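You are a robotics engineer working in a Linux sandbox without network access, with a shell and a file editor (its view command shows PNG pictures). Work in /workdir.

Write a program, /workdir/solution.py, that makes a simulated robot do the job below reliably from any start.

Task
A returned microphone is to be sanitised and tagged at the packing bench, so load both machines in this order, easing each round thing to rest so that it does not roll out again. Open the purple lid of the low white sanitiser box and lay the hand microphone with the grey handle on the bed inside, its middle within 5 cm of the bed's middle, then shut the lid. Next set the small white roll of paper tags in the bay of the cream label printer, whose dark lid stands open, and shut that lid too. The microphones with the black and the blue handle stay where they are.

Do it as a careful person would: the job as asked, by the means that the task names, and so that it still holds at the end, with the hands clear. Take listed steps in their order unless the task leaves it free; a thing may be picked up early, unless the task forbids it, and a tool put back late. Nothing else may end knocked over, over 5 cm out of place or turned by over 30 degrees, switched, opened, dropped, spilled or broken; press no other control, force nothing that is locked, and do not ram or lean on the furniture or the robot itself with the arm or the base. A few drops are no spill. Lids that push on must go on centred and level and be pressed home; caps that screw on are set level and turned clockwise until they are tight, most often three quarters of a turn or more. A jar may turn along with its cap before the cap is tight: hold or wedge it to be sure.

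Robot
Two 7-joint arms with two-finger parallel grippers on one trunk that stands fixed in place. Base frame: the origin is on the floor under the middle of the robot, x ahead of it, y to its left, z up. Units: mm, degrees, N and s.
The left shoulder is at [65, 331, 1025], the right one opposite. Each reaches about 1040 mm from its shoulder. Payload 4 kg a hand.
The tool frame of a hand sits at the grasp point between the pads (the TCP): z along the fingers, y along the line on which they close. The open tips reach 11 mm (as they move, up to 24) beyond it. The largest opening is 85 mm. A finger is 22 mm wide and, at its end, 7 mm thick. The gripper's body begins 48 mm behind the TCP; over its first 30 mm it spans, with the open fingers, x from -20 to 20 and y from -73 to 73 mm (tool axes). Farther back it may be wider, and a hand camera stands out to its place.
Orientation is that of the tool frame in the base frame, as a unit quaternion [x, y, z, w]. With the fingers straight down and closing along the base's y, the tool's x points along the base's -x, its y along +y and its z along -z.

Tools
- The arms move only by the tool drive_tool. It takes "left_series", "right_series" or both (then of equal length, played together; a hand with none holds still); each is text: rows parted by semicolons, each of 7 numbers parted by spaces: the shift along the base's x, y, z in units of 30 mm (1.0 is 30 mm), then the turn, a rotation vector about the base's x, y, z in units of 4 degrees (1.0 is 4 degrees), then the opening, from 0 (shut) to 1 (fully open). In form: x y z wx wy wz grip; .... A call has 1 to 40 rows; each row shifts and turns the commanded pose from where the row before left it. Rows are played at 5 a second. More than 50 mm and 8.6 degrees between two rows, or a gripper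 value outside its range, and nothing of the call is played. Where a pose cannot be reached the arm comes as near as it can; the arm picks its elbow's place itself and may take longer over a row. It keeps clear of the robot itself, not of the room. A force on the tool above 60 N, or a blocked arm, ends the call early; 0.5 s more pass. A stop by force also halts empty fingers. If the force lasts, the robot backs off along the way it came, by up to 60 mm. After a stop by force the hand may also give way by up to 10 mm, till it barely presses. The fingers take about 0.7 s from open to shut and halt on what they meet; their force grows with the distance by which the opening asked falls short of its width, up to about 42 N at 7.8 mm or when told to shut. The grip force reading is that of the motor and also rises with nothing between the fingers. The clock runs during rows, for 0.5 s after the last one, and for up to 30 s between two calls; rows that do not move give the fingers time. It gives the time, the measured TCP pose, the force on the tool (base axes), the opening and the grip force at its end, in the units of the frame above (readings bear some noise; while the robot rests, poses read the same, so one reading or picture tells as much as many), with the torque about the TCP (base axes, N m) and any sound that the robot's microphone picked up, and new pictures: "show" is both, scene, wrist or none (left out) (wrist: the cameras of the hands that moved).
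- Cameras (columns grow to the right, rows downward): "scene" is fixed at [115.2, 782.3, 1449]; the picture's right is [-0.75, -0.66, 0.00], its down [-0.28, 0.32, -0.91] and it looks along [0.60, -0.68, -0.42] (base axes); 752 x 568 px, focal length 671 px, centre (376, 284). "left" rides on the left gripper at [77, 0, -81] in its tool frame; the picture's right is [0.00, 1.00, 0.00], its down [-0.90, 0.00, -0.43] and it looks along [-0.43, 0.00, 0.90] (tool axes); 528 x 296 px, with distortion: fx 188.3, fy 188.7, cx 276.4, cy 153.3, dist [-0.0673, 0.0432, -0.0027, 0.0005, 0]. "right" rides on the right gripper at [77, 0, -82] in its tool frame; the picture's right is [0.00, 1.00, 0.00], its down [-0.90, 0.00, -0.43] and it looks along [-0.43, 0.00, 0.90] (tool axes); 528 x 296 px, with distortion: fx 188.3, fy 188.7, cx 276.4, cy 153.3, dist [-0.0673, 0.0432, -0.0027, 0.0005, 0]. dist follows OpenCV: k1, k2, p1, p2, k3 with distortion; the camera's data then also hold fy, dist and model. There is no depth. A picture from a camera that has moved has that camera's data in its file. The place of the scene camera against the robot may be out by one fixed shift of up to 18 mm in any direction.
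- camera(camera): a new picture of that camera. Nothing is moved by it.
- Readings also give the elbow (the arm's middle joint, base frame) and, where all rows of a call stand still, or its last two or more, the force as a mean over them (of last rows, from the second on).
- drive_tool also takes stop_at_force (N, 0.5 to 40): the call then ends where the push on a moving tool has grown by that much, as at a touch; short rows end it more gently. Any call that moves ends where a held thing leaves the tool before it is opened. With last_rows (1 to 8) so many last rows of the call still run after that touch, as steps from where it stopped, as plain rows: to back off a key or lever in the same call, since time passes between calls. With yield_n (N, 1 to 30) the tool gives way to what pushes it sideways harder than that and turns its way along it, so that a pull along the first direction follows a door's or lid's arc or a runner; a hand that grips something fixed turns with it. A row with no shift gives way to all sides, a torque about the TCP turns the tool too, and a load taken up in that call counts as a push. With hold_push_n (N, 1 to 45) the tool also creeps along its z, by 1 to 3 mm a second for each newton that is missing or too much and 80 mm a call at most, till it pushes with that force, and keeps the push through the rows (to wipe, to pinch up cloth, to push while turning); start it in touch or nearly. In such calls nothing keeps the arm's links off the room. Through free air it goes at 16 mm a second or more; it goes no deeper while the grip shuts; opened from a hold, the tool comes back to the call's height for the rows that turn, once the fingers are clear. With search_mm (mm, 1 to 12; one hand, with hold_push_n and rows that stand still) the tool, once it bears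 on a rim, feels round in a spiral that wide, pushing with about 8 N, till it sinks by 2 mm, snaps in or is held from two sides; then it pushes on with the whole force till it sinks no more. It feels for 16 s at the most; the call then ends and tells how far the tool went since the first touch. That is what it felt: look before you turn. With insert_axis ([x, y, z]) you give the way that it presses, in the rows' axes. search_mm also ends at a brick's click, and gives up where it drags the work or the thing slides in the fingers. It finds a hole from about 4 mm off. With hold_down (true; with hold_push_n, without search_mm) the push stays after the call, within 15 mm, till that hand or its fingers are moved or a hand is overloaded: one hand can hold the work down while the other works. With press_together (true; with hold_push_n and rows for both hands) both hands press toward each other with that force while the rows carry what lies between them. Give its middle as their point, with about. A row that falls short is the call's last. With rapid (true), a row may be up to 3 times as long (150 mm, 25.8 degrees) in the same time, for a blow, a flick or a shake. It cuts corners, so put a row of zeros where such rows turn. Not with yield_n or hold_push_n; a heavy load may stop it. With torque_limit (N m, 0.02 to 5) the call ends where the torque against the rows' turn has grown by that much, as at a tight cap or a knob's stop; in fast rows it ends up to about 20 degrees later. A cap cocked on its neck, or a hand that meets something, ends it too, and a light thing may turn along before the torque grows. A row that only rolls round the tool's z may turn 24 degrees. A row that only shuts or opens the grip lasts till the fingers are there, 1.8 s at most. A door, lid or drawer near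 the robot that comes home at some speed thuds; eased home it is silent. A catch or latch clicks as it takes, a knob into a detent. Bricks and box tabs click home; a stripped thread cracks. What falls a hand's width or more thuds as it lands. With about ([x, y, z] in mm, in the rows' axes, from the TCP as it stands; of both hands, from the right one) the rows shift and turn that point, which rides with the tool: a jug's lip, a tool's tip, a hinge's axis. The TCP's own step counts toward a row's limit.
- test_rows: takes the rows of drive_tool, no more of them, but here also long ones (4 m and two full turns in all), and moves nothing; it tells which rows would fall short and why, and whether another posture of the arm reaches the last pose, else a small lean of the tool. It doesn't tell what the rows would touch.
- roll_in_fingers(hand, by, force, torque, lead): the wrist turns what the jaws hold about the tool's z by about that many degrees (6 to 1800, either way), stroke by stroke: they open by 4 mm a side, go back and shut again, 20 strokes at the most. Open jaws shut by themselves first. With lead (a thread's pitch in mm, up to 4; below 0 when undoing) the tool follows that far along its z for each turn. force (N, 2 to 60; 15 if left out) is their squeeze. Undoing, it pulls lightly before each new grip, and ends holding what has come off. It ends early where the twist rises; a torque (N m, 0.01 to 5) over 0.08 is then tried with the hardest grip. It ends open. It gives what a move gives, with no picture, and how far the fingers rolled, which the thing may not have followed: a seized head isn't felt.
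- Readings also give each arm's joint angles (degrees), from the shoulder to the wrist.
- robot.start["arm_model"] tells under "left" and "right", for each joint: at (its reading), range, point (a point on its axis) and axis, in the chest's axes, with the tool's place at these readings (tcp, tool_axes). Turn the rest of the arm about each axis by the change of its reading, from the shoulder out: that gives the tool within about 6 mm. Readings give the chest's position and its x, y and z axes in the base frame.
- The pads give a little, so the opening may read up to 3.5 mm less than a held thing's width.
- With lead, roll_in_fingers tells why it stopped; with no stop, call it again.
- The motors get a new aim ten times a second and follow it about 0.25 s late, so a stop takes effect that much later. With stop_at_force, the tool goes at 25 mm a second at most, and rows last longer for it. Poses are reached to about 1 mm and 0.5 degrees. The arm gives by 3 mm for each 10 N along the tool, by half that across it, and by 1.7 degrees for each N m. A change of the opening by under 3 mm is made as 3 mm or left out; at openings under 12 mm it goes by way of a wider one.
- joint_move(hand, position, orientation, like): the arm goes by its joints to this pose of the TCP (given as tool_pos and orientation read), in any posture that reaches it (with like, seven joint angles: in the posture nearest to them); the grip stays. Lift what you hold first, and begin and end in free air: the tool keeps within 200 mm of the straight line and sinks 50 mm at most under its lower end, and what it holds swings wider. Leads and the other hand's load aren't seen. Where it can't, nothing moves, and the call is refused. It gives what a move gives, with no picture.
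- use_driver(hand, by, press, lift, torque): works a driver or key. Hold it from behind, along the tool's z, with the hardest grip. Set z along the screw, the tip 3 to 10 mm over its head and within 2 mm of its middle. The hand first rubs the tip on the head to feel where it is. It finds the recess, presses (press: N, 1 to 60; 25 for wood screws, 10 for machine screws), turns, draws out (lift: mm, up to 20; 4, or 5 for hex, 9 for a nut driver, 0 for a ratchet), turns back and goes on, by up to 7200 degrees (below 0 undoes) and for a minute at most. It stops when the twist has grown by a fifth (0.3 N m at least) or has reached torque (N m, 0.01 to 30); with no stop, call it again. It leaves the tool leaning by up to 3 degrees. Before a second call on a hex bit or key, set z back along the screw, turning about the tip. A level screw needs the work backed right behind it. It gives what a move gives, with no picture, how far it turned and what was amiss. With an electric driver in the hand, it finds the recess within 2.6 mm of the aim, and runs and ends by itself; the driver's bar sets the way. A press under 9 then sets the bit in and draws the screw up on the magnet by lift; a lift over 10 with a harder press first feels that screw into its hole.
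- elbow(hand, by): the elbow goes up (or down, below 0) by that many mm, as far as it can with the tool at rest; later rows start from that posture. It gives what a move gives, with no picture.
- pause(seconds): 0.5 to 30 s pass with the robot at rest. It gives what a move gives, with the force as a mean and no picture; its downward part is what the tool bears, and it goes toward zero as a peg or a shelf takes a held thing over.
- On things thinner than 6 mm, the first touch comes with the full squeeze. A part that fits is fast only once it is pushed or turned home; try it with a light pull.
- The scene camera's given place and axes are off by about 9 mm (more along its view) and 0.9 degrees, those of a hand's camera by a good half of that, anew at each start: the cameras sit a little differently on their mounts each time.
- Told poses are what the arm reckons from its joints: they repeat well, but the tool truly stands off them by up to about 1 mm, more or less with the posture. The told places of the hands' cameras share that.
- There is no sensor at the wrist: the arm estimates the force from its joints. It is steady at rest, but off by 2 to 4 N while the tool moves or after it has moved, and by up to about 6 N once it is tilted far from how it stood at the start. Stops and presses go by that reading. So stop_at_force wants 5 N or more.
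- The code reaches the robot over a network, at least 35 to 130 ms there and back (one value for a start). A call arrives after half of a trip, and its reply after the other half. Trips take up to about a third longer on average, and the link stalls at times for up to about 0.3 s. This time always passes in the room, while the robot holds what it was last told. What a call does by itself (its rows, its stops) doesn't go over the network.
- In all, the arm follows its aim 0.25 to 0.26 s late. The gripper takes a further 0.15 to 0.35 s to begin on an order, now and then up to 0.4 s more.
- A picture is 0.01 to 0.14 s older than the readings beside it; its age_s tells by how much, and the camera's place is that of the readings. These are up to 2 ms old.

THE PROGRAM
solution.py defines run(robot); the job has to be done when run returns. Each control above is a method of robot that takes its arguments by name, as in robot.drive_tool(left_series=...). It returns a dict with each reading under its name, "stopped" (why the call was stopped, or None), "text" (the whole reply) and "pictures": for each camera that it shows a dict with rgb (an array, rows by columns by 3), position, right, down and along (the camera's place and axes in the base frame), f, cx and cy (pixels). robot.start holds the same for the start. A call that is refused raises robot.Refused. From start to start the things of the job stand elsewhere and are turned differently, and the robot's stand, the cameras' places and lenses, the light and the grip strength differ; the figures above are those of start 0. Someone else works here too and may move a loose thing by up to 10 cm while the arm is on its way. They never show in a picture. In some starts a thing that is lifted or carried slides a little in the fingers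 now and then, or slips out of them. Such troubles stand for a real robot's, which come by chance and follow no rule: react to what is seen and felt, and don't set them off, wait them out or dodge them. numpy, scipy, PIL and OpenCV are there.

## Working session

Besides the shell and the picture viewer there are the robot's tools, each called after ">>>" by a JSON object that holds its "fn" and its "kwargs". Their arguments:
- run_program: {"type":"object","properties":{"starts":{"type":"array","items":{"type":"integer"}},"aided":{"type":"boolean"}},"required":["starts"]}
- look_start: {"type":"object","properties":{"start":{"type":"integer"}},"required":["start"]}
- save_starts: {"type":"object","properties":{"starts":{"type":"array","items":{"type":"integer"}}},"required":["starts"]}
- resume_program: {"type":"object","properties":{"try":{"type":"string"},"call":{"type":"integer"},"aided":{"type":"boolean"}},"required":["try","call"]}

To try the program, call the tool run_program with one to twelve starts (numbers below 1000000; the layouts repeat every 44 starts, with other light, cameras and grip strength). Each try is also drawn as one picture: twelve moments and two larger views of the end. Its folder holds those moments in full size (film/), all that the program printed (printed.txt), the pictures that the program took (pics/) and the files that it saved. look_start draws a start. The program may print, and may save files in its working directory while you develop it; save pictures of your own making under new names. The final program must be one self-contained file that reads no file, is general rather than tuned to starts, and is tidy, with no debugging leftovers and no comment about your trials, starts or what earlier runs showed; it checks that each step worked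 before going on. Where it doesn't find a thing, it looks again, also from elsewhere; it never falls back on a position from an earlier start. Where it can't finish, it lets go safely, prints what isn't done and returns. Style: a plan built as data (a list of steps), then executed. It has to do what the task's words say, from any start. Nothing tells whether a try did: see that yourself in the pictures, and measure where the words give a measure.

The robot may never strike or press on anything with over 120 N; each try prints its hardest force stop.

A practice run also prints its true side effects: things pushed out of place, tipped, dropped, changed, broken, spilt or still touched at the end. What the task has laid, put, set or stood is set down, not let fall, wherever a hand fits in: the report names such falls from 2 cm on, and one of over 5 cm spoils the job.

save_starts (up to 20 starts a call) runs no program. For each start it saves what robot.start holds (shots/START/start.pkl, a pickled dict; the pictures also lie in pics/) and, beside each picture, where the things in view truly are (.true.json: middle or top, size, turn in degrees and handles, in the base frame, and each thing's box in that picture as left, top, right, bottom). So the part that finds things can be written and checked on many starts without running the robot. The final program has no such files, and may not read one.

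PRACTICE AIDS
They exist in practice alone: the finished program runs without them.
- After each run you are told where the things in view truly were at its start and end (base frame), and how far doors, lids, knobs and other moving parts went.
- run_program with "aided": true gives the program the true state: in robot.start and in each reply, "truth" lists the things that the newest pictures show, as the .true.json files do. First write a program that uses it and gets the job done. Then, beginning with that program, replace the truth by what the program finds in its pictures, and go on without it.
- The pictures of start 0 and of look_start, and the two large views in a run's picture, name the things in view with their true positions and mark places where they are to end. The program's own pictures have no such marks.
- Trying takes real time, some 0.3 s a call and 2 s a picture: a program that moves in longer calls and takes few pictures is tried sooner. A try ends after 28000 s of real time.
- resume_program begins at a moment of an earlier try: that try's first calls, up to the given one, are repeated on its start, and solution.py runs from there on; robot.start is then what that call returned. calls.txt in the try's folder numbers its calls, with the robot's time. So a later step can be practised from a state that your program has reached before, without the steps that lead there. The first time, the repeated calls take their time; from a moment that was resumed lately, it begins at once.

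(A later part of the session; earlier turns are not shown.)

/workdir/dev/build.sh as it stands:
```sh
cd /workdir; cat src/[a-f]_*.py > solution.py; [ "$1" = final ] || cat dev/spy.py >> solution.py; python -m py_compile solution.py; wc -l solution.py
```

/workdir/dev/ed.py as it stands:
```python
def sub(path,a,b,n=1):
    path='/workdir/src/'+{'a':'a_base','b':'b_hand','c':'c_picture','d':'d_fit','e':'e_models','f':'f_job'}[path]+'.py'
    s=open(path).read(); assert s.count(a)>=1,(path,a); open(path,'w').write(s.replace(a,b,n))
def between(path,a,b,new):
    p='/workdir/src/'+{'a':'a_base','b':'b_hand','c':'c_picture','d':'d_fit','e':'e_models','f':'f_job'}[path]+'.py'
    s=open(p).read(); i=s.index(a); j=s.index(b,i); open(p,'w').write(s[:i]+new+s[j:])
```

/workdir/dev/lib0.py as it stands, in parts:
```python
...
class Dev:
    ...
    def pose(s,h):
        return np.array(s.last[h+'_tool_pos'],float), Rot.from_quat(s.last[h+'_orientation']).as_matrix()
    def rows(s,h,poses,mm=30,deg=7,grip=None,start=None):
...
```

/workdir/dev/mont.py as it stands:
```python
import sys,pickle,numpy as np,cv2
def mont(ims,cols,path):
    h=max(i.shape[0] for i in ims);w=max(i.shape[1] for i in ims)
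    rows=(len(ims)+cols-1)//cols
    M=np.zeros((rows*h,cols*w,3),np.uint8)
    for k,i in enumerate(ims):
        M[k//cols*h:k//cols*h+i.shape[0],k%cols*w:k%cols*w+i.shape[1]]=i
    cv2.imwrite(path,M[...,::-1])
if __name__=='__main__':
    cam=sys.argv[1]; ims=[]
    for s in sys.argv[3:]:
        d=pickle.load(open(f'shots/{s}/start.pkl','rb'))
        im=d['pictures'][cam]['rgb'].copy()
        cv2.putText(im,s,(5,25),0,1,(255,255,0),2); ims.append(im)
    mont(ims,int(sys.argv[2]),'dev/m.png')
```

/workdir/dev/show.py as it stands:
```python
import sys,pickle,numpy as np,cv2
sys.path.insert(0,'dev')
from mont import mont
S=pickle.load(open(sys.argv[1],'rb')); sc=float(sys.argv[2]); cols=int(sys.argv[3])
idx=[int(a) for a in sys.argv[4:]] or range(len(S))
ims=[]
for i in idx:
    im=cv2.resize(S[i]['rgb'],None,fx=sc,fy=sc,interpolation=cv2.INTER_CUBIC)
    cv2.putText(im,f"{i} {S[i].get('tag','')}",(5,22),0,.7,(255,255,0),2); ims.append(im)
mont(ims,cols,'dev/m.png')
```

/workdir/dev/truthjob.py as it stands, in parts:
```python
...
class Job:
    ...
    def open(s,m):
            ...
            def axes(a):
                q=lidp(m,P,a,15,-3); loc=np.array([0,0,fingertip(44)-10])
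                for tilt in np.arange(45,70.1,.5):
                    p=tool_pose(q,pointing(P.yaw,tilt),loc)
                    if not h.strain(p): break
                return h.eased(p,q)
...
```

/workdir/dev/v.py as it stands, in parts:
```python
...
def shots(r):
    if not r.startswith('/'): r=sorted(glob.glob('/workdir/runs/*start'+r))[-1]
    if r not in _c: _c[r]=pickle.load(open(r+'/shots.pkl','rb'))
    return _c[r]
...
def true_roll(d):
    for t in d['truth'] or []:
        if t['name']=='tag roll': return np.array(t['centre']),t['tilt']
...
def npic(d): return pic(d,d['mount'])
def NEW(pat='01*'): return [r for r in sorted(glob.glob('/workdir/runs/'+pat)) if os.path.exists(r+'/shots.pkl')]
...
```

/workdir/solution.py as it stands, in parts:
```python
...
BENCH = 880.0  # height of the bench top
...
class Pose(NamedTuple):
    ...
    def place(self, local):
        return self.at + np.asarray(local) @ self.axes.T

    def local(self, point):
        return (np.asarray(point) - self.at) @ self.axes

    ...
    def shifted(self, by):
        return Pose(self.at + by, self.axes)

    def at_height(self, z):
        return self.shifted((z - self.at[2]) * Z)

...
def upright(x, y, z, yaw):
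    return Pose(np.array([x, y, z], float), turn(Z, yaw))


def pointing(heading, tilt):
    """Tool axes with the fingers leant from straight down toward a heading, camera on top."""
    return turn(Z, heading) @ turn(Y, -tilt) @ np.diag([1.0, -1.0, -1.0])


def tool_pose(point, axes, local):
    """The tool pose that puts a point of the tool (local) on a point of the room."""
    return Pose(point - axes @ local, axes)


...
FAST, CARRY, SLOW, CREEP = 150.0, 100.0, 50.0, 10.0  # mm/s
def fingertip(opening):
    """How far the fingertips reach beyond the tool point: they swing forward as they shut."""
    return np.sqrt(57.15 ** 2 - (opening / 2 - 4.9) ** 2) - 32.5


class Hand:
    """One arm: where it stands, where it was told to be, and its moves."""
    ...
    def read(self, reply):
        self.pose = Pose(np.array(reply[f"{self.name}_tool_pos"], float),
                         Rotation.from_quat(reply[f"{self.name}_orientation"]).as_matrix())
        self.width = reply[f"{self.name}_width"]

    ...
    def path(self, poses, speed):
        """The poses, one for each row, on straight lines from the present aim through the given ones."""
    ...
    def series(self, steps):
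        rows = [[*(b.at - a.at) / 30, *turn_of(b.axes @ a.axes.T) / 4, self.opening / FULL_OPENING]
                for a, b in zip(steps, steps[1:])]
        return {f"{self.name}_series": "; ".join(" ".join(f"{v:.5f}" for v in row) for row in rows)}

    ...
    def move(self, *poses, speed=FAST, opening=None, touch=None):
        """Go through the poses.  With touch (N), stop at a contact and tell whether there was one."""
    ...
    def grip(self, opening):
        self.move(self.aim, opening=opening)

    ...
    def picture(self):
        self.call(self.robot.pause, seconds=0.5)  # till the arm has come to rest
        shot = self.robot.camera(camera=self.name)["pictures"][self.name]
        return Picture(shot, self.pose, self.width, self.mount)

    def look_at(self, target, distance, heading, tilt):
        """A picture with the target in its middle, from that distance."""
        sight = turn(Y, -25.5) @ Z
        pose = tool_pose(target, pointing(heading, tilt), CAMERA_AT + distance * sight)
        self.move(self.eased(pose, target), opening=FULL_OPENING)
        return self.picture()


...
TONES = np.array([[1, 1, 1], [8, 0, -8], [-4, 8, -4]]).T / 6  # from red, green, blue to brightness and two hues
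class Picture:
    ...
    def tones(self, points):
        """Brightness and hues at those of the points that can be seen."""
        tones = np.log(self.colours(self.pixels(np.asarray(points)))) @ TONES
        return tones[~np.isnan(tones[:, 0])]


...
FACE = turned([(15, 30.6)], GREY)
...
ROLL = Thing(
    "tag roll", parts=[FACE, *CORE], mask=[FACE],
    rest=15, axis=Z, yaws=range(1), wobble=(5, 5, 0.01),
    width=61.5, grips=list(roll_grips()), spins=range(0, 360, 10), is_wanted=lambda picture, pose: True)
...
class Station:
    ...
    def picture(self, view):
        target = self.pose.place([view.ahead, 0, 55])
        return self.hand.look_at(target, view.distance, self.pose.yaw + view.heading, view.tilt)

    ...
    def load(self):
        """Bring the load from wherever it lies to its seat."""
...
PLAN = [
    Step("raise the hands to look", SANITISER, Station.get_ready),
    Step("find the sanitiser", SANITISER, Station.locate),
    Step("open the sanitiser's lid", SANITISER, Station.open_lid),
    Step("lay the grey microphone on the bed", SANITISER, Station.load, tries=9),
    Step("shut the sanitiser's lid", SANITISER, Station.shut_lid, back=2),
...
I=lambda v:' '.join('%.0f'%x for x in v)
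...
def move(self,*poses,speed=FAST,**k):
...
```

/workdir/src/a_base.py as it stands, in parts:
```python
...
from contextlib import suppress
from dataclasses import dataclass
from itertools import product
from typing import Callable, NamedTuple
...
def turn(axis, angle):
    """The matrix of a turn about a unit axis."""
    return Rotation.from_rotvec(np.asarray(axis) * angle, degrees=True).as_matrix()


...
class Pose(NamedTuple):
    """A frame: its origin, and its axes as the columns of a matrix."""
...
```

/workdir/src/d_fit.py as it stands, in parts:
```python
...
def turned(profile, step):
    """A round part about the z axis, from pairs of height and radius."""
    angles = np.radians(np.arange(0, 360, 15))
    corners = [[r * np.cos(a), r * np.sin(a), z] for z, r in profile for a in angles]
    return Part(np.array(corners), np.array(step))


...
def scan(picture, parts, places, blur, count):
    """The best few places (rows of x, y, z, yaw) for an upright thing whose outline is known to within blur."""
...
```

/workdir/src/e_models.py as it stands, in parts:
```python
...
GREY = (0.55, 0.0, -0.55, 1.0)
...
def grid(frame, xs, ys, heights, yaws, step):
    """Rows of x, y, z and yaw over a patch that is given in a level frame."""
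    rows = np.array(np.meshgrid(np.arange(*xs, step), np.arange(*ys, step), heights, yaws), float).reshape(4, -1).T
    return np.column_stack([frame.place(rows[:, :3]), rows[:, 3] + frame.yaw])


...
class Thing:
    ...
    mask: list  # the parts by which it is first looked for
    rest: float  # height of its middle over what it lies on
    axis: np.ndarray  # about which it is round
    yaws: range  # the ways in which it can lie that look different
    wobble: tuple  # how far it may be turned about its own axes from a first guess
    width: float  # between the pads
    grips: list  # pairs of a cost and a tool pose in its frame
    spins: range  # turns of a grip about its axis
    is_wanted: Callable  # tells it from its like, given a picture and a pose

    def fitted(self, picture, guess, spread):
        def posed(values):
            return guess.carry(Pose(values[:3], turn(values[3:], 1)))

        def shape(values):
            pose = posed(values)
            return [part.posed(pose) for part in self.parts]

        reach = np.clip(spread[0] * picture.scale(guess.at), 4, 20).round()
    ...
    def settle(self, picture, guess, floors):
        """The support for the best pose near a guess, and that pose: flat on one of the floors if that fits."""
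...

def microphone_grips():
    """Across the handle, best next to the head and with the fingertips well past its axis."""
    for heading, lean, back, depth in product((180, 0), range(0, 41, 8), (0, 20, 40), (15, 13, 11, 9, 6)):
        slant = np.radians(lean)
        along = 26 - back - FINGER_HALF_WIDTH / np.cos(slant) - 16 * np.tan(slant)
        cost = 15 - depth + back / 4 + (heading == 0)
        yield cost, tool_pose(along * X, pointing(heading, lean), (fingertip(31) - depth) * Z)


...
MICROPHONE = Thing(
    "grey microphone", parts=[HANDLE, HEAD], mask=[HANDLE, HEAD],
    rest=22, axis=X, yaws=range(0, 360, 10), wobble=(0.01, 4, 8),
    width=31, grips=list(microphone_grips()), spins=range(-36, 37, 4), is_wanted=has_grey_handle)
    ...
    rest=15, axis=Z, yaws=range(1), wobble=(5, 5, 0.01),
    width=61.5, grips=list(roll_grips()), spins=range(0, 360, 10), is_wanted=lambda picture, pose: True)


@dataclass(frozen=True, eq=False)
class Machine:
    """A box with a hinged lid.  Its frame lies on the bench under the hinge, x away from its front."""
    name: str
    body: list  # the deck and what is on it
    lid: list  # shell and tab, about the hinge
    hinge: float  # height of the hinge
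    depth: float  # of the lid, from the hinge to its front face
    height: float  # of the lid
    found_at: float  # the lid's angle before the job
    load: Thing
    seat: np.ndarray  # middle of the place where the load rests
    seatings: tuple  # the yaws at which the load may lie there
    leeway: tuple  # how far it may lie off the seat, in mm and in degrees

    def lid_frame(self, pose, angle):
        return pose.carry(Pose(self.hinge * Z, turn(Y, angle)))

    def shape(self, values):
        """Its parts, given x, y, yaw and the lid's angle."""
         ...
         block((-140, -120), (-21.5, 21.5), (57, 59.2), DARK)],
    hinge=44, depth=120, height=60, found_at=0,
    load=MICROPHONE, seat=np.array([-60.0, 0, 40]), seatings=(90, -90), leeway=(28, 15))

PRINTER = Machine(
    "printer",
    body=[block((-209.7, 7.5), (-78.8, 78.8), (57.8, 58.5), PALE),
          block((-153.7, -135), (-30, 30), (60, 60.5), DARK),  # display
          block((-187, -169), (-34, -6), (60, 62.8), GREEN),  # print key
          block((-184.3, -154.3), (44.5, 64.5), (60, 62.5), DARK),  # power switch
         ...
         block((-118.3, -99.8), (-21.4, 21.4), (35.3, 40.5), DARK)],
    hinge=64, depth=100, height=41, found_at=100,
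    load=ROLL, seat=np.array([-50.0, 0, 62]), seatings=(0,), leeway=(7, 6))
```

```bash
cd /workdir && cat > dev/resume.py <<'E'

# ================= dev resume
_run=run
def run(robot):
    if 'arm_model' not in robot.start: robot.start['arm_model']={'left':{'point':[[65,331,0],[0,0,0]]},'right':{'point':[[65,-331,0],[0,0,0]]}}
    PLAN[:]=PLAN[FIRST:]
    _run(robot)
E
python - <<'E'
import pickle,glob
s=pickle.load(open(glob.glob('/workdir/shots/*/start.pkl')[0],'rb')); print(s['arm_model']['left']['point'][:2],s['arm_model']['right']['point'][:2], s['arm_model']['left']['range'])
E
sh dev/build.sh; cat dev/resume.py >> solution.py; cat >> solution.py <<'E'
FIRST=6
def is_white(picture,pose):
    t=picture.tones(pose.place([[r*np.cos(a),r*np.sin(a),15] for r in (17,24) for a in np.arange(0,6.28,.5)]))
    allt=np.log(picture.rgb[::4,::4].reshape(-1,3))@TONES
    return len(t)>5 and np.median(t[:,0])-np.nanquantile(allt[:,0],.9)>-0.12
object.__setattr__(ROLL,'parts',[FACE]); object.__setattr__(ROLL,'is_wanted',is_white)
E
```

```text
[[60.0, 330.0, -128.4], [63.6, 334.0, 0.0]] [[60.0, -330.0, -128.4], [55.8, -333.3, 0.0]] [[-175.0, 175.0], [-126.0, 126.0], [-175.0, 175.0], [2.0, 145.0], [-175.0, 175.0], [-117.0, 117.0], [-175.0, 175.0]]
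1042 solution.py
```

>>> {"fn": "resume_program", "kwargs": {"try": "015_start129", "call": 192, "aided": true}}

```text
start 129: the program ran to its end; ended at 810 s after 301 calls; force stops 0; side effects: tag roll tipped; picture: runs/016_start129/film.png
truly, at the start (base frame, mm): microphone sanitiser lid middle [879.0, 410.0, 966.0], turned to -0.0 degrees (shut 0.0, open 100.0); hand microphone middle [657.0, 513.0, 902.0], turned 103.0 degrees; tag roll middle [600.0, -21.0, 895.0], turned 103.0 degrees; label printer roll bay top [900.0, -130.0, 942.0], turned -90.0 degrees; label printer lid middle [986.0, -130.0, 992.0], turned to 100.0 degrees (shut 0.0, open 100.0); battery pack middle [500.0, 200.0, 890.0], turned -90.0 degrees; hand microphone middle [490.0, 431.0, 902.0], turned -80.0 degrees; battery pack middle [500.0, 90.0, 890.0], turned -80.0 degrees; hand microphone middle [560.0, 441.0, 902.0], turned -85.0 degrees; uncrimped badge middle [510.0, -270.0, 883.0], turned -90.0 degrees; field recorder  switch middle [619.0, 160.0, 919.0], turned to -7.0 degrees (shut -7.0, open 7.0); uncrimped badge middle [510.0, -340.0, 883.0], turned -90.0 degrees; field recorder record key middle [626.0, 95.0, 917.0], slid to -0.0 (shut 0.0, open 3.0); uncrimped badge middle [510.0, -410.0, 883.0], turned -90.0 degrees
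truly, at the end (base frame, mm): microphone sanitiser lid middle [879.0, 410.0, 966.0], turned to -0.0 degrees (shut 0.0, open 100.0); tag roll middle [901.0, -127.0, 957.0], turned -27.0 degrees; label printer roll bay top [902.0, -130.0, 942.0], turned -90.0 degrees; label printer lid middle [988.0, -130.0, 992.0], turned to 100.0 degrees (shut 0.0, open 100.0); battery pack middle [500.0, 200.0, 890.0], turned -90.0 degrees; uncrimped badge middle [510.0, -270.0, 883.0], turned -90.0 degrees; uncrimped badge middle [510.0, -340.0, 883.0], turned -90.0 degrees; hand microphone middle [490.0, 431.0, 902.0], turned -80.0 degrees; field recorder  switch middle [619.0, 160.0, 919.0], turned to -7.0 degrees (shut -7.0, open 7.0); battery pack middle [500.0, 90.0, 890.0], turned -80.0 degrees; uncrimped badge middle [510.0, -410.0, 883.0], turned -90.0 degrees; badge press lever middle [758.0, -370.0, 1120.0], turned to -42.0 degrees (shut -42.0, open 0.0); hand microphone middle [560.0, 441.0, 902.0], turned -85.0 degrees; field recorder record key middle [626.0, 95.0, 917.0], slid to -0.0 (shut 0.0, open 3.0); field recorder middle [707.0, 121.0, 904.0], turned -86.0 degrees; field recorder battery lid middle [731.0, 123.0, 936.0], turned to -0.0 degrees (shut 0.0, open 100.0)
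truly, parts that move: microphone sanitiser lid turns from 0 (shut) to 100 (open) degrees: -0 at the start, -0 to 97.8 on the way, -0 at the end; label printer lid turns from 0 (shut) to 100 (open) degrees: 100 at the start, 100 to 100 on the way, 100 at the end; field recorder  switch turns from -7 (shut) to 7 (open) degrees: -7 at the start, -7 to -7 on the way, -7 at the end; field recorder record key slides from 0 (shut) to 3 (open) mm: -0 at the start, -0 to -0 on the way, -0 at the end; field recorder battery lid turns from 0 (shut) to 100 (open) degrees: -0 at the start, -0 to -0 on the way, -0 at the end; badge press lever turns from -42 (shut) to 0 (open) degrees: -42 at the start, -42 to -42 on the way, -42 at the end; microphone sanitiser start key slides from 0 (shut) to 3 (open) mm: -0 at the start, -0 to -0 on the way, -0 at the end; microphone sanitiser power switch turns from -7 (shut) to 7 (open) degrees: -7 at the start, -7 to -7 on the way, -7 at the end
Could not set the tag roll in the bay: the tag roll does not lie in its seat.
Could not set the tag roll in the bay: the tag roll does not lie still.
Could not set the tag roll in the bay: the tag roll does not lie still.
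Could not set the tag roll in the bay: the tag roll is no longer where it was seen.
Could not set the tag roll in the bay: the fingers met something on the way down.
Could not set the tag roll in the bay: the tag roll does not lie still.
Could not set the tag roll in the bay: the tag roll does not lie still.
Could not set the tag roll in the bay: the tag roll does not lie still.
Could not set the tag roll in the bay: the tag roll does not lie still.
Not done: set the tag roll in the bay; shut the printer's lid; draw the hand clear of the printer.
```

```bash
cd /workdir && sh dev/build.sh; cat dev/resume.py >> solution.py; cat >> solution.py <<'E'
FIRST=0
def real_run(robot):
    hand=Hand(robot,'right'); hand.opening=49.5; M=upright(950,-130,BENCH,0)
    rng=np.random.default_rng(1)
    def held(p,axes): return tool_pose(p+7*Z,axes,(fingertip(62)-8)*Z)
    for k in range(30):
        a=np.array([-390,rng.uniform(-60,120),110]); b=np.array([-110,0,110.]); x=rng.uniform(-310,-195)
        ax=pointing(10,38); at=lambda x:held(M.place(a+(b-a)*(x-a[0])/(b[0]-a[0])),ax)
        hand.move(at(x-110),speed=FAST)
        steps=hand.path([at(x+30)],CARRY); rows=hand.series(steps)['right_series'].split('; ')
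        rows[-4:]=[' '.join(r.split()[:6]+['1']) for r in rows[-4:]]
        hand.read(robot.drive_tool(right_series='; '.join(rows))); hand.aim=steps[-1]; hand.opening=85
        robot.pause(seconds=3)
        p=hand.look_at(M.place([-310,0,30]),330,0,25)
        t=[t for t in robot.truth if t['name']=='tag roll']
        if not t: robot.camera(camera='scene') if 0 else None; print('Could DROP',k,I(M.local(at(x).at)),'LOST'); break
        t=t[0]; l=M.local(t['centre']); print('Could DROP',k,I(M.local(at(x).at)),'->',I(l),'tilt',t['tilt'],'yaw',t['yaw'])
        if 60<t['tilt']<120: break
        ok=False
        for hd in ([90,45,0] if abs(l[1])>100 or (abs(l[1])>40 and l[0]>-310 and l[0]<-255) else [0,90,45]):
            g=held(np.array(t['centre'])-3*Z,pointing(hd,20 if hd else 30))
            try:
                hand.move(g.shifted(90*Z),opening=81); hand.move(g.shifted(50*Z),g,speed=SLOW,touch=8)
                if np.linalg.norm(hand.pose.at-g.at)<10:
                    hand.grip(49.5); ok=hand.width>55
                hand.move(hand.aim.at_height(BENCH+135),speed=CARRY)
            except Trouble as e: ok=False; print(e)
            if ok: break
        if not ok: print('Could not repick'); break
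E
```

```text
1042 solution.py
```

>>> {"fn": "resume_program", "kwargs": {"try": "015_start128", "call": 1, "aided": true}}

```text
start 128: the program ran to its end; ended at 47 s after 16 calls; force stops 0; side effects: tag roll tipped; tag roll was dropped, not set down; tag roll was let fall 5 cm into its place; picture: runs/017_start128/film.png
truly, at the start (base frame, mm): microphone sanitiser lid middle [879.0, 410.0, 966.0], turned to -0.0 degrees (shut 0.0, open 100.0); hand microphone middle [669.0, 349.0, 902.0], turned 98.0 degrees; tag roll middle [580.0, -54.0, 895.0], turned 105.0 degrees; label printer roll bay top [900.0, -130.0, 942.0], turned -90.0 degrees; label printer lid middle [986.0, -130.0, 992.0], turned to 100.0 degrees (shut 0.0, open 100.0); battery pack middle [500.0, 200.0, 890.0], turned -90.0 degrees; hand microphone middle [490.0, 431.0, 902.0], turned -80.0 degrees; battery pack middle [500.0, 90.0, 890.0], turned -80.0 degrees; field recorder  switch middle [619.0, 160.0, 919.0], turned to -7.0 degrees (shut -7.0, open 7.0); hand microphone middle [560.0, 441.0, 902.0], turned -85.0 degrees; uncrimped badge middle [510.0, -270.0, 883.0], turned -90.0 degrees; field recorder record key middle [626.0, 95.0, 917.0], slid to -0.0 (shut 0.0, open 3.0); uncrimped badge middle [510.0, -340.0, 883.0], turned -90.0 degrees; field recorder middle [707.0, 121.0, 904.0], turned -86.0 degrees; field recorder battery lid middle [731.0, 123.0, 936.0], turned to -0.0 degrees (shut 0.0, open 100.0)
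truly, at the end (base frame, mm): microphone sanitiser lid middle [879.0, 410.0, 966.0], turned to -0.0 degrees (shut 0.0, open 100.0); hand microphone middle [669.0, 349.0, 902.0], turned 98.0 degrees; tag roll middle [688.0, -144.0, 937.0], turned 92.0 degrees; label printer roll bay top [900.0, -130.0, 942.0], turned -90.0 degrees; label printer lid middle [986.0, -130.0, 992.0], turned to 100.0 degrees (shut 0.0, open 100.0); label printer print key middle [770.0, -150.0, 942.0], slid to -0.0 (shut 0.0, open 3.0); label printer power switch middle [780.0, -75.0, 944.0], turned to -7.0 degrees (shut -7.0, open 7.0); badge press lever middle [758.0, -370.0, 1120.0], turned to -42.0 degrees (shut -42.0, open 0.0); uncrimped badge middle [510.0, -270.0, 883.0], turned -90.0 degrees; field recorder record key middle [626.0, 95.0, 917.0], slid to -0.0 (shut 0.0, open 3.0); battery pack middle [500.0, 200.0, 890.0], turned -90.0 degrees; label printer middle [810.0, -130.0, 914.0], turned -90.0 degrees; uncrimped badge middle [510.0, -340.0, 883.0], turned -90.0 degrees; field recorder battery lid middle [731.0, 123.0, 936.0], turned to -0.0 degrees (shut 0.0, open 100.0); battery pack middle [500.0, 90.0, 890.0], turned -80.0 degrees; hand microphone middle [490.0, 431.0, 902.0], turned -80.0 degrees
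truly, parts that move: microphone sanitiser lid turns from 0 (shut) to 100 (open) degrees: -0 at the start, -0 to -0 on the way, -0 at the end; label printer lid turns from 0 (shut) to 100 (open) degrees: 100 at the start, 100 to 100 on the way, 100 at the end; field recorder  switch turns from -7 (shut) to 7 (open) degrees: -7 at the start, -7 to -7 on the way, -7 at the end; field recorder record key slides from 0 (shut) to 3 (open) mm: -0 at the start, -0 to -0 on the way, -0 at the end; field recorder battery lid turns from 0 (shut) to 100 (open) degrees: -0 at the start, -0 to -0 on the way, -0 at the end; label printer print key slides from 0 (shut) to 3 (open) mm: -0 at the start, -0 to -0 on the way, -0 at the end; label printer power switch turns from -7 (shut) to 7 (open) degrees: -7 at the start, -7 to -7 on the way, -7 at the end; badge press lever turns from -42 (shut) to 0 (open) degrees: -42 at the start, -42 to -42 on the way, -42 at the end
Could DROP 0 -207 9 125 -> -370 76 15 tilt 0 yaw 105.0
Could DROP 1 -207 -12 125 -> -262 -14 57 tilt 90 yaw 92.0
```

```bash
cd /workdir && python dev/show.py runs/017_start128/shots.pkl 2.5 1 1; ls runs/017_start128/film
```

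```text
00_0s.png
01_11s.png
02_11s.png
03_17s.png
04_22s.png
05_28s.png
06_28s.png
07_33s.png
08_40s.png
09_46s.png
10_46s.png
11_47s.png
```

View /workdir/dev/m.png

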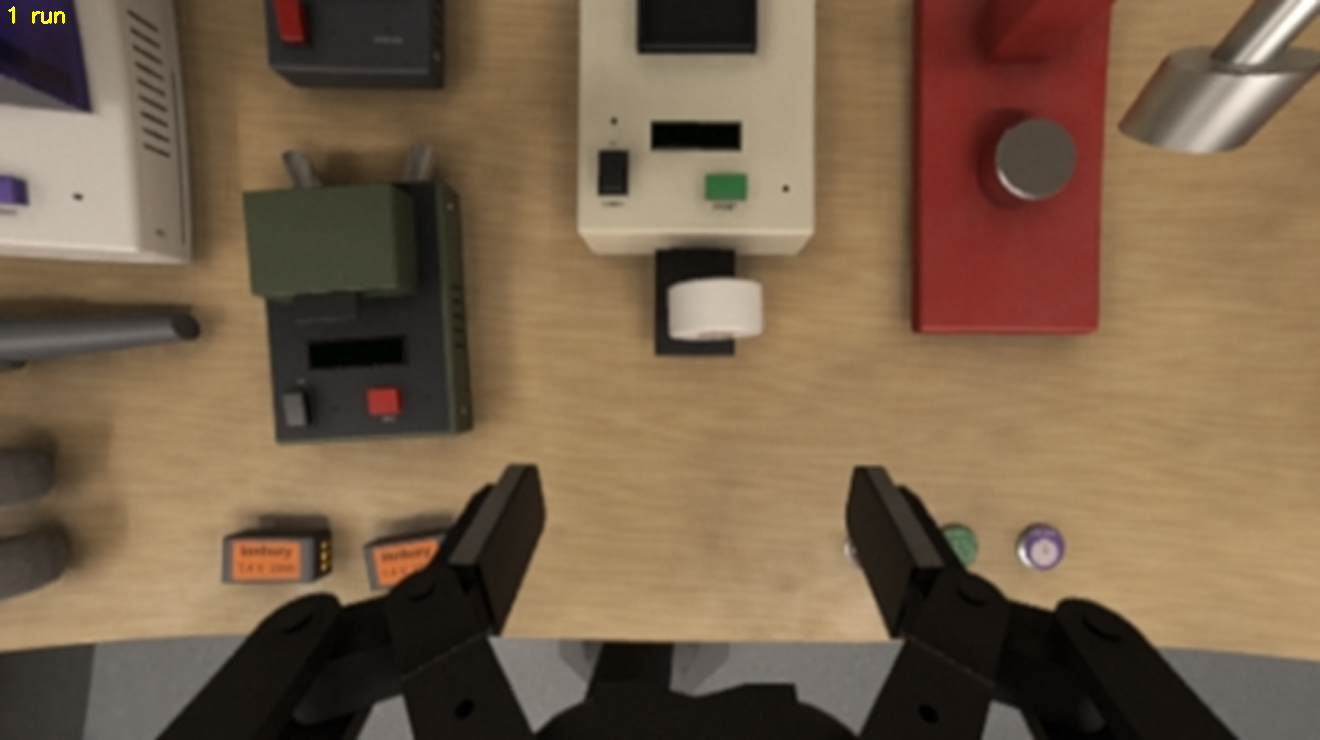

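```bash
cd /workdir && cp -r src src_v1 && python - <<'E'
exec(open('dev/ed.py').read())
sub('a','from dataclasses import dataclass\n','from dataclasses import dataclass, replace\nfrom functools import cache\n')
sub('e','''    is_wanted: Callable  # tells it from its like, given a picture and a pose
''','''    is_wanted: Callable  # tells it from its like, given a picture and a pose
    tumbles: tuple = ()  # if it has fallen over: the height of its middle after each quarter turn back
''')
sub('e','''def microphone_grips():''','''def is_white(picture, pose):
    """Nothing else in the picture is much lighter than the roll."""
    own = picture.tones(pose.place(list(product((-11, 0, 11), repeat=3))))[:, 0]
    lightest = np.nanquantile(np.log(picture.rgb) @ TONES[:, 0], 0.9)
    return len(own) > 9 and np.median(own) > lightest - 0.12


def microphone_grips():''')
sub('e','''is_wanted=lambda picture, pose: True)
''','''is_wanted=lambda picture, pose: True)

DRUM = turned([(-15, 30.6), (15, 30.6)], GREY)  # the core shows on the upper face only
ROLL_UPSIDE_DOWN = replace(ROLL, parts=[DRUM], is_wanted=is_white, tumbles=(30.6, 15))

WHEEL = DRUM.posed(Pose(np.zeros(3), turn(Y, 90)))
ROLL_ON_EDGE = replace(
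    ROLL, parts=[WHEEL], mask=[WHEEL], rest=30.6, axis=X, yaws=range(0, 180, 15), wobble=(0.01, 5, 8),
    grips=[(0, tool_pose(np.zeros(3), pointing(heading, tilt), (fingertip(62) - 8) * Z))
           for heading, tilt in product((0, 180), (0, 15, 30))],
    spins=range(-30, 31, 10), is_wanted=is_white, tumbles=(15,))
''')
sub('e','''    load: Thing
''','''    floors: tuple  # heights over the bench at which a thing may come to lie
    load: Thing
    upsets: tuple  # the load as it looks when it has fallen over
''')
sub('e','''hinge=44, depth=120, height=60, found_at=0,
    load=MICROPHONE, seat''','''hinge=44, depth=120, height=60, found_at=0, floors=(0, 40),
    load=MICROPHONE, upsets=(), seat''')
sub('e','''hinge=64, depth=100, height=41, found_at=100,
    load=ROLL, seat''','''hinge=64, depth=100, height=41, found_at=100, floors=(0, 26, 62),
    load=ROLL, upsets=(ROLL_UPSIDE_DOWN, ROLL_ON_EDGE), seat''')
E
cd dev && cat > t25.py <<'E'
from v import *
from multiprocessing import Pool
def one(r):
    S=shots(r); out=[]
    for i,d in enumerate(S):
        if (d['machine']=='printer' and d['tag'] in('load.search',) and i<47) or '017' in r:
            p=npic(d); at,yaw,_=d['station'] or (np.array([950,-130,880]),0,0); P=upright(*at,yaw); tr=true_roll(d)
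            for nm,R in ('plain',ROLL_UPSIDE_DOWN),('edge',ROLL_ON_EDGE):
                places=grid(P,(-550,90),(-320,321),np.add(PRINTER.floors,R.rest),R.yaws,6)
                seen=[]
                C=sorted([R.settle(p,upright(*row),PRINTER.floors) for row in scan(p,R.mask,places,6,16)],key=lambda e:-e[0].mean())
                for sh,q in C:
                    if sh[0]>.5 and all(np.linalg.norm(q.at-o)>30 for o in seen):
                        seen.append(q.at)
                        e=np.linalg.norm(q.at-tr[0]) if tr else 999
                        out.append((nm,r.split('/')[-1],i,round(sh[0],2),P.local(q.at).round(),bool(is_white(p,q)),round(e),tr and tr[1],round(np.degrees(np.arccos(min(1,q.axes[2,2]))))))
    return out
with Pool(2) as p: A=sum(p.map(one,NEW('01[57]*')+NEW('014*')[:5]),[])
print('fallen'); 
for a in A:
    if a[6]<50 and a[7]>45: print(*a)
print('false & white')
for a in sorted([a for a in A if a[6]>=50 and a[5]],key=lambda a:-a[3])[:10]: print(*a)
print('upright')
for nm in 'plain','edge': print(nm,sorted(a[3] for a in A if a[6]<50 and a[7]<45 and a[0]==nm))
E
time python t25.py
```

```text
fallen
plain 015_start124 27 1.0 [-336.   22.   15.] True 1 180 0
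edge 015_start124 27 0.54 [-335.   24.   26.] True 12 180 8
plain 015_start124 30 0.71 [-336.   23.   15.] True 1 180 0
edge 015_start124 30 0.67 [-327.   21.   26.] True 15 180 7
plain 015_start124 31 0.94 [-336.   22.   15.] True 0 180 0
plain 015_start124 32 1.0 [-337.   22.   15.] True 1 180 0
plain 015_start124 33 1.0 [-337.   22.   15.] True 1 180 0
plain 015_start124 34 1.0 [-336.   22.   15.] True 1 180 0
edge 015_start124 34 0.54 [-335.   23.   26.] True 11 180 9
plain 015_start124 37 0.67 [-336.   23.   15.] True 1 180 0
edge 015_start124 37 0.62 [-328.   22.   25.] True 13 180 9
plain 015_start124 38 0.94 [-336.   22.   15.] True 0 180 0
plain 015_start124 39 1.0 [-337.   22.   15.] True 1 180 0
plain 015_start124 40 1.0 [-337.   22.   15.] True 1 180 0
plain 015_start124 41 1.0 [-336.   22.   15.] True 1 180 0
edge 015_start124 41 0.52 [-336.   22.   26.] True 11 180 5
plain 015_start124 44 0.74 [-336.   23.   15.] True 1 180 0
edge 015_start124 44 0.67 [-328.   21.   25.] True 13 180 7
plain 015_start124 45 0.94 [-336.   22.   15.] True 0 180 0
plain 015_start124 46 1.0 [-337.   22.   15.] True 1 180 0
plain 015_start129 39 0.93 [-315.  135.   15.] True 1 180 0
edge 015_start129 39 0.72 [-317.  132.   31.] True 16 180 0
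plain 015_start129 42 0.84 [-314.  131.   15.] True 4 180 0
edge 015_start129 42 0.73 [-307.  125.   27.] True 18 180 6
plain 015_start129 44 0.94 [-315.  134.   15.] True 1 180 0
edge 015_start129 44 0.78 [-315.  134.   21.] True 6 180 7
plain 015_start129 46 0.93 [-316.  135.   15.] True 1 180 0
edge 015_start129 46 0.7 [-317.  131.   31.] True 16 180 0
edge 017_start128 1 1.0 [-264.  -15.   57.] True 2 90 0
edge 017_start128 1 0.85 [-275.  -10.   93.] True 39 90 6
false & white
edge 015_start124 36 0.77 [-40.  56.  64.] True 302 180 7
edge 015_start129 42 0.76 [-181.   67.   33.] True 151 180 10
edge 015_start124 37 0.75 [-186.   68.   25.] True 157 180 6
edge 015_start124 38 0.75 [-34.  57.  61.] True 308 180 8
edge 015_start124 31 0.74 [-29.  57.  60.] True 312 180 7
edge 015_start124 43 0.74 [-37.  57.  61.] True 304 180 7
edge 015_start129 41 0.74 [-38. -57.  62.] True 340 180 8
edge 015_start124 29 0.73 [-35.  57.  59.] True 306 180 7
edge 015_start125 34 0.71 [-207.  -52.   64.] True 74 8 6
edge 015_start126 28 0.71 [-223.  -43.   95.] True 218 0 0
upright
plain [np.float64(0.64), np.float64(0.93), np.float64(1.0), np.float64(1.0), np.float64(1.0), np.float64(1.0), np.float64(1.0), np.float64(1.0), np.float64(1.0), np.float64(1.0), np.float64(1.0), np.float64(1.0), np.float64(1.0), np.float64(1.0), np.float64(1.0), np.float64(1.0), np.float64(1.0), np.float64(1.0), np.float64(1.0), np.float64(1.0), np.float64(1.0), np.float64(1.0), np.float64(1.0), np.float64(1.0), np.float64(1.0), np.float64(1.0), np.float64(1.0), np.float64(1.0), np.float64(1.0), np.float64(1.0), np.float64(1.0), np.float64(1.0), np.float64(1.0), np.float64(1.0)]
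edge [np.float64(0.51), np.float64(0.51), np.float64(0.51), np.float64(0.52), np.float64(0.52), np.float64(0.53), np.float64(0.54), np.float64(0.56), np.float64(0.57), np.float64(0.64), np.float64(0.66), np.float64(0.66), np.float64(0.67), np.float64(0.7), np.float64(0.7), np.float64(0.7), np.float64(0.7), np.float64(0.71), np.float64(0.71), np.float64(0.73), np.float64(0.75), np.float64(0.79), np.float64(0.82), np.float64(0.83)]
real	1m59.656s
user	3m36.321s
sys	0m1.214s
```

```bash
cd /workdir && ls && wc -l src/* && cat src/a_base.py src/b_hand.py
```

```text
__pycache__
dev
pics
runs
shots
solution.py
src
src_old
src_v1
start0
  105 src/a_base.py
  166 src/b_hand.py
   61 src/c_picture.py
  129 src/d_fit.py
  198 src/e_models.py
  325 src/f_job.py
  984 total
"""Load the microphone sanitiser, then the label printer, and shut both lids.

Everything is found by the hand cameras: the outline of a model is slid over the
bench, then fitted to the picture's edges.  The job is the list PLAN at the end of
the file; each step looks first, acts, and checks its result before the next starts.

Units are mm, degrees, N and s, in the robot's base frame unless said otherwise.
"""
from contextlib import suppress
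from dataclasses import dataclass, replace
from functools import cache
from itertools import product
from typing import Callable, NamedTuple

import cv2
import numpy as np
from scipy.optimize import least_squares
from scipy.spatial.transform import Rotation

BENCH = 880.0  # height of the bench top
X, Y, Z = np.eye(3)


class Trouble(Exception):
    """Something did not go as meant; the step may be tried again."""


class Slip(Trouble):
    """What the fingers held has left them."""


# ------------------------------------------------------------------ geometry

def turn(axis, angle):
    """The matrix of a turn about a unit axis."""
    return Rotation.from_rotvec(np.asarray(axis) * angle, degrees=True).as_matrix()


def turn_of(matrix):
    """The rotation vector of a matrix."""
    return Rotation.from_matrix(matrix).as_rotvec(degrees=True)


def unit(vector):
    return vector / np.maximum(np.linalg.norm(vector, axis=-1, keepdims=True), 1e-9)


def swing(start, end):
    """The rotation vector of the least turn from one unit vector to another."""
    return unit(np.cross(start, end)) * np.degrees(np.arccos(np.clip(start @ end, -1, 1)))


def wrap(angle):
    return (angle + 180) % 360 - 180


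def bearing(vector):
    return np.degrees(np.arctan2(vector[1], vector[0]))


class Pose(NamedTuple):
    """A frame: its origin, and its axes as the columns of a matrix."""
    at: np.ndarray
    axes: np.ndarray

    def place(self, local):
        return self.at + np.asarray(local) @ self.axes.T

    def local(self, point):
        return (np.asarray(point) - self.at) @ self.axes

    def carry(self, inner):
        """The base-frame pose of a frame that is given in this one."""
        return Pose(self.place(inner.at), self.axes @ inner.axes)

    def inverse(self):
        return Pose(-self.at @ self.axes, self.axes.T)

    def shifted(self, by):
        return Pose(self.at + by, self.axes)

    def at_height(self, z):
        return self.shifted((z - self.at[2]) * Z)

    def backed(self, distance):
        """A tool pose drawn back along its fingers."""
        return self.shifted(-distance * self.axes[:, 2])

    @property
    def yaw(self):
        return bearing(self.axes[:, 0])


def upright(x, y, z, yaw):
    return Pose(np.array([x, y, z], float), turn(Z, yaw))


def pointing(heading, tilt):
    """Tool axes with the fingers leant from straight down toward a heading, camera on top."""
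    return turn(Z, heading) @ turn(Y, -tilt) @ np.diag([1.0, -1.0, -1.0])


def tool_pose(point, axes, local):
    """The tool pose that puts a point of the tool (local) on a point of the room."""
    return Pose(point - axes @ local, axes)


# --------------------------------------------------------------------- hands

FULL_OPENING = 85.0
FINGER_HALF_WIDTH = 11.0
FINGER_THICKNESS = 7.0
CAMERA_AT = np.array([77.0, 0.0, -81.0])  # in the tool frame
WRIST_AT = np.array([0.0, 0.0, -310.0])
HAND_CORNERS = np.array([(x, side * y, z) for side in (1, -1) for xs, y, z in [
    ((-20, 20), 66, -48), ((-53, 97), 25, -70), ((-53, 97), 25, -105), ((-45, 45), 45, -150)] for x in xs])
NEAR, FAR = 320.0, 705.0  # easy distances of the wrist from the shoulder
FAST, CARRY, SLOW, CREEP = 150.0, 100.0, 50.0, 10.0  # mm/s


def fingertip(opening):
    """How far the fingertips reach beyond the tool point: they swing forward as they shut."""
    return np.sqrt(57.15 ** 2 - (opening / 2 - 4.9) ** 2) - 32.5


class Hand:
    """One arm: where it stands, where it was told to be, and its moves."""

    def __init__(self, robot, name):
        self.robot, self.name = robot, name
        self.side = 1 if name == "left" else -1
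        joints = robot.start["arm_model"][name]["point"]
        self.shoulder = np.array(robot.start["chest position"]) + [*joints[0][:2], joints[1][2]]
        self.read(robot.start)
        self.aim, self.opening = self.pose, FULL_OPENING
        self.mount = np.zeros(6)  # how the camera sits off its told place
        self.taken_at = None  # the pose in which a held thing was taken up

    def read(self, reply):
        self.pose = Pose(np.array(reply[f"{self.name}_tool_pos"], float),
                         Rotation.from_quat(reply[f"{self.name}_orientation"]).as_matrix())
        self.width = reply[f"{self.name}_width"]

    def strain(self, pose):
        """By how much a pose lies outside the arm's easy reach."""
        distance = np.linalg.norm(pose.place(WRIST_AT) - self.shoulder)
        return max(distance - FAR, NEAR - distance, 0.0)

    def eased(self, pose, pivot):
        """The pose, turned about a point by the least angle that brings it into easy reach."""
        arm, line = pose.place(WRIST_AT) - pivot, self.shoulder - pivot
        a, b = np.linalg.norm(arm), np.linalg.norm(line)
        wanted = np.clip(np.linalg.norm(arm - line), NEAR, FAR)
        now, then = np.degrees(np.arccos(np.clip(
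            [arm @ line / (a * b), (a * a + b * b - wanted ** 2) / (2 * a * b)], -1, 1)))
        change = turn(unit(np.cross(arm, line)), now - then)
        return Pose(pivot + change @ (pose.at - pivot), change @ pose.axes)

    def lean_and_roll(self, pose):
        """Tool axes as a lean from straight down and a roll that does not wind up the wrist."""
        lean = swing(-Z, pose.axes[:, 2])
        outward = bearing(pose.at - self.shoulder)
        heading = bearing(turn(lean, -1) @ pose.axes[:, 0])
        return np.append(lean[:2], outward + wrap(heading - outward))

    def path(self, poses, speed):
        """The poses, one for each row, on straight lines from the present aim through the given ones."""
        steps = [self.aim]
        for goal in poses:
            start = steps[-1]
            first, last = self.lean_and_roll(start), self.lean_and_roll(goal)
            count = max(np.linalg.norm(goal.at - start.at) * 5 / speed,
                        np.linalg.norm(last - first) / (7.0 if speed >= FAST else 5.0), 1)
            for part in np.linspace(0, 1, int(np.ceil(count)) + 1)[1:]:
                lean_x, lean_y, heading = first + part * (last - first)
                steps.append(Pose(start.at + part * (goal.at - start.at),
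                                  turn([lean_x, lean_y, 0], 1) @ pointing(heading, 0)))
        return steps

    def series(self, steps):
        rows = [[*(b.at - a.at) / 30, *turn_of(b.axes @ a.axes.T) / 4, self.opening / FULL_OPENING]
                for a, b in zip(steps, steps[1:])]
        return {f"{self.name}_series": "; ".join(" ".join(f"{v:.5f}" for v in row) for row in rows)}

    def call(self, control, **arguments):
        """Use a control of the robot; tell whether it ended at a touch that was asked for."""
        try:
            reply = control(**arguments)
        except self.robot.Refused as refusal:
            raise Trouble(f"the {self.name} arm refused a move: {refusal}") from refusal
        self.read(reply)
        stopped = reply["stopped"]
        if not stopped:
            return False
        self.aim = self.pose
        if "as much as was asked" in stopped:
            return True
        if "left the tool" in stopped:
            self.taken_at = None
            raise Slip(f"it slipped out of the {self.name} hand")
        raise Trouble(f"the {self.name} arm {stopped}")

    def move(self, *poses, speed=FAST, opening=None, touch=None):
        """Go through the poses.  With touch (N), stop at a contact and tell whether there was one."""
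        if opening is not None:
            self.opening = float(np.clip(opening, 0, FULL_OPENING))
        steps = self.path(poses, speed)
        options = {} if touch is None else {"stop_at_force": touch}
        for first in range(0, len(steps) - 1, 40):
            part = steps[first:first + 41]
            if self.call(self.robot.drive_tool, **self.series(part), **options):
                return True
            self.aim = part[-1]
        miss = np.linalg.norm(self.pose.at - self.aim.at)
        twist = np.linalg.norm(turn_of(self.pose.axes @ self.aim.axes.T))
        if miss > 2.5 or twist > 1.5:
            self.aim = self.pose
        if miss > 12 or twist > 6:
            raise Trouble(f"the {self.name} hand fell {miss:.0f} mm and {twist:.0f} degrees short")
        return False

    def grip(self, opening):
        self.move(self.aim, opening=opening)

    def let_go(self):
        """Open a little and back off along the fingers."""
        self.taken_at = None
        self.grip(self.width + 10)
        self.move(self.aim.backed(50), speed=SLOW)

    def rest_pose(self, outward=0.0):
        """High and near the trunk, the camera looking out over the bench."""
        out = turn(Z, self.side * outward) @ [360, -80 * self.side, 0]
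        return Pose(self.shoulder * [1, 1, 0] + out + (BENCH + 320) * Z, pointing(self.side * outward, 55))

    def unwind(self):
        """Go to the rest pose by the joints, from near it, with the elbow up and the wrist straight."""
        pose = self.rest_pose()
        like = [-self.side * float(bearing(pose.place(WRIST_AT) - self.shoulder)), 0, 0, 100, 0, 45, 0]
        self.call(self.robot.joint_move, hand=self.name, position=pose.at.tolist(), like=like,
                  orientation=Rotation.from_matrix(pose.axes).as_quat().tolist())
        self.aim = self.pose

    def withdraw(self):
        """After a trouble: set a held thing back where it was taken up, let go and come to rest."""
        if self.taken_at is not None:
            with suppress(Trouble):
                clear = self.aim.shifted(15 * Z)
                self.move(clear, self.taken_at.at_height(clear.at[2]), speed=SLOW)
            with suppress(Trouble):
                self.move(self.aim.at_height(BENCH), speed=CREEP, touch=6)
        with suppress(Trouble):
            if self.pose.at[2] < BENCH + 250:
                self.let_go()
        with suppress(Trouble):
            self.move(self.rest_pose())
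        with suppress(Trouble):
            if np.linalg.norm(self.pose.at - self.rest_pose().at) < 100:
                self.unwind()

    def picture(self):
        self.call(self.robot.pause, seconds=0.5)  # till the arm has come to rest
        shot = self.robot.camera(camera=self.name)["pictures"][self.name]
        return Picture(shot, self.pose, self.width, self.mount)

    def look_at(self, target, distance, heading, tilt):
        """A picture with the target in its middle, from that distance."""
        sight = turn(Y, -25.5) @ Z
        pose = tool_pose(target, pointing(heading, tilt), CAMERA_AT + distance * sight)
        self.move(self.eased(pose, target), opening=FULL_OPENING)
        return self.picture()
```

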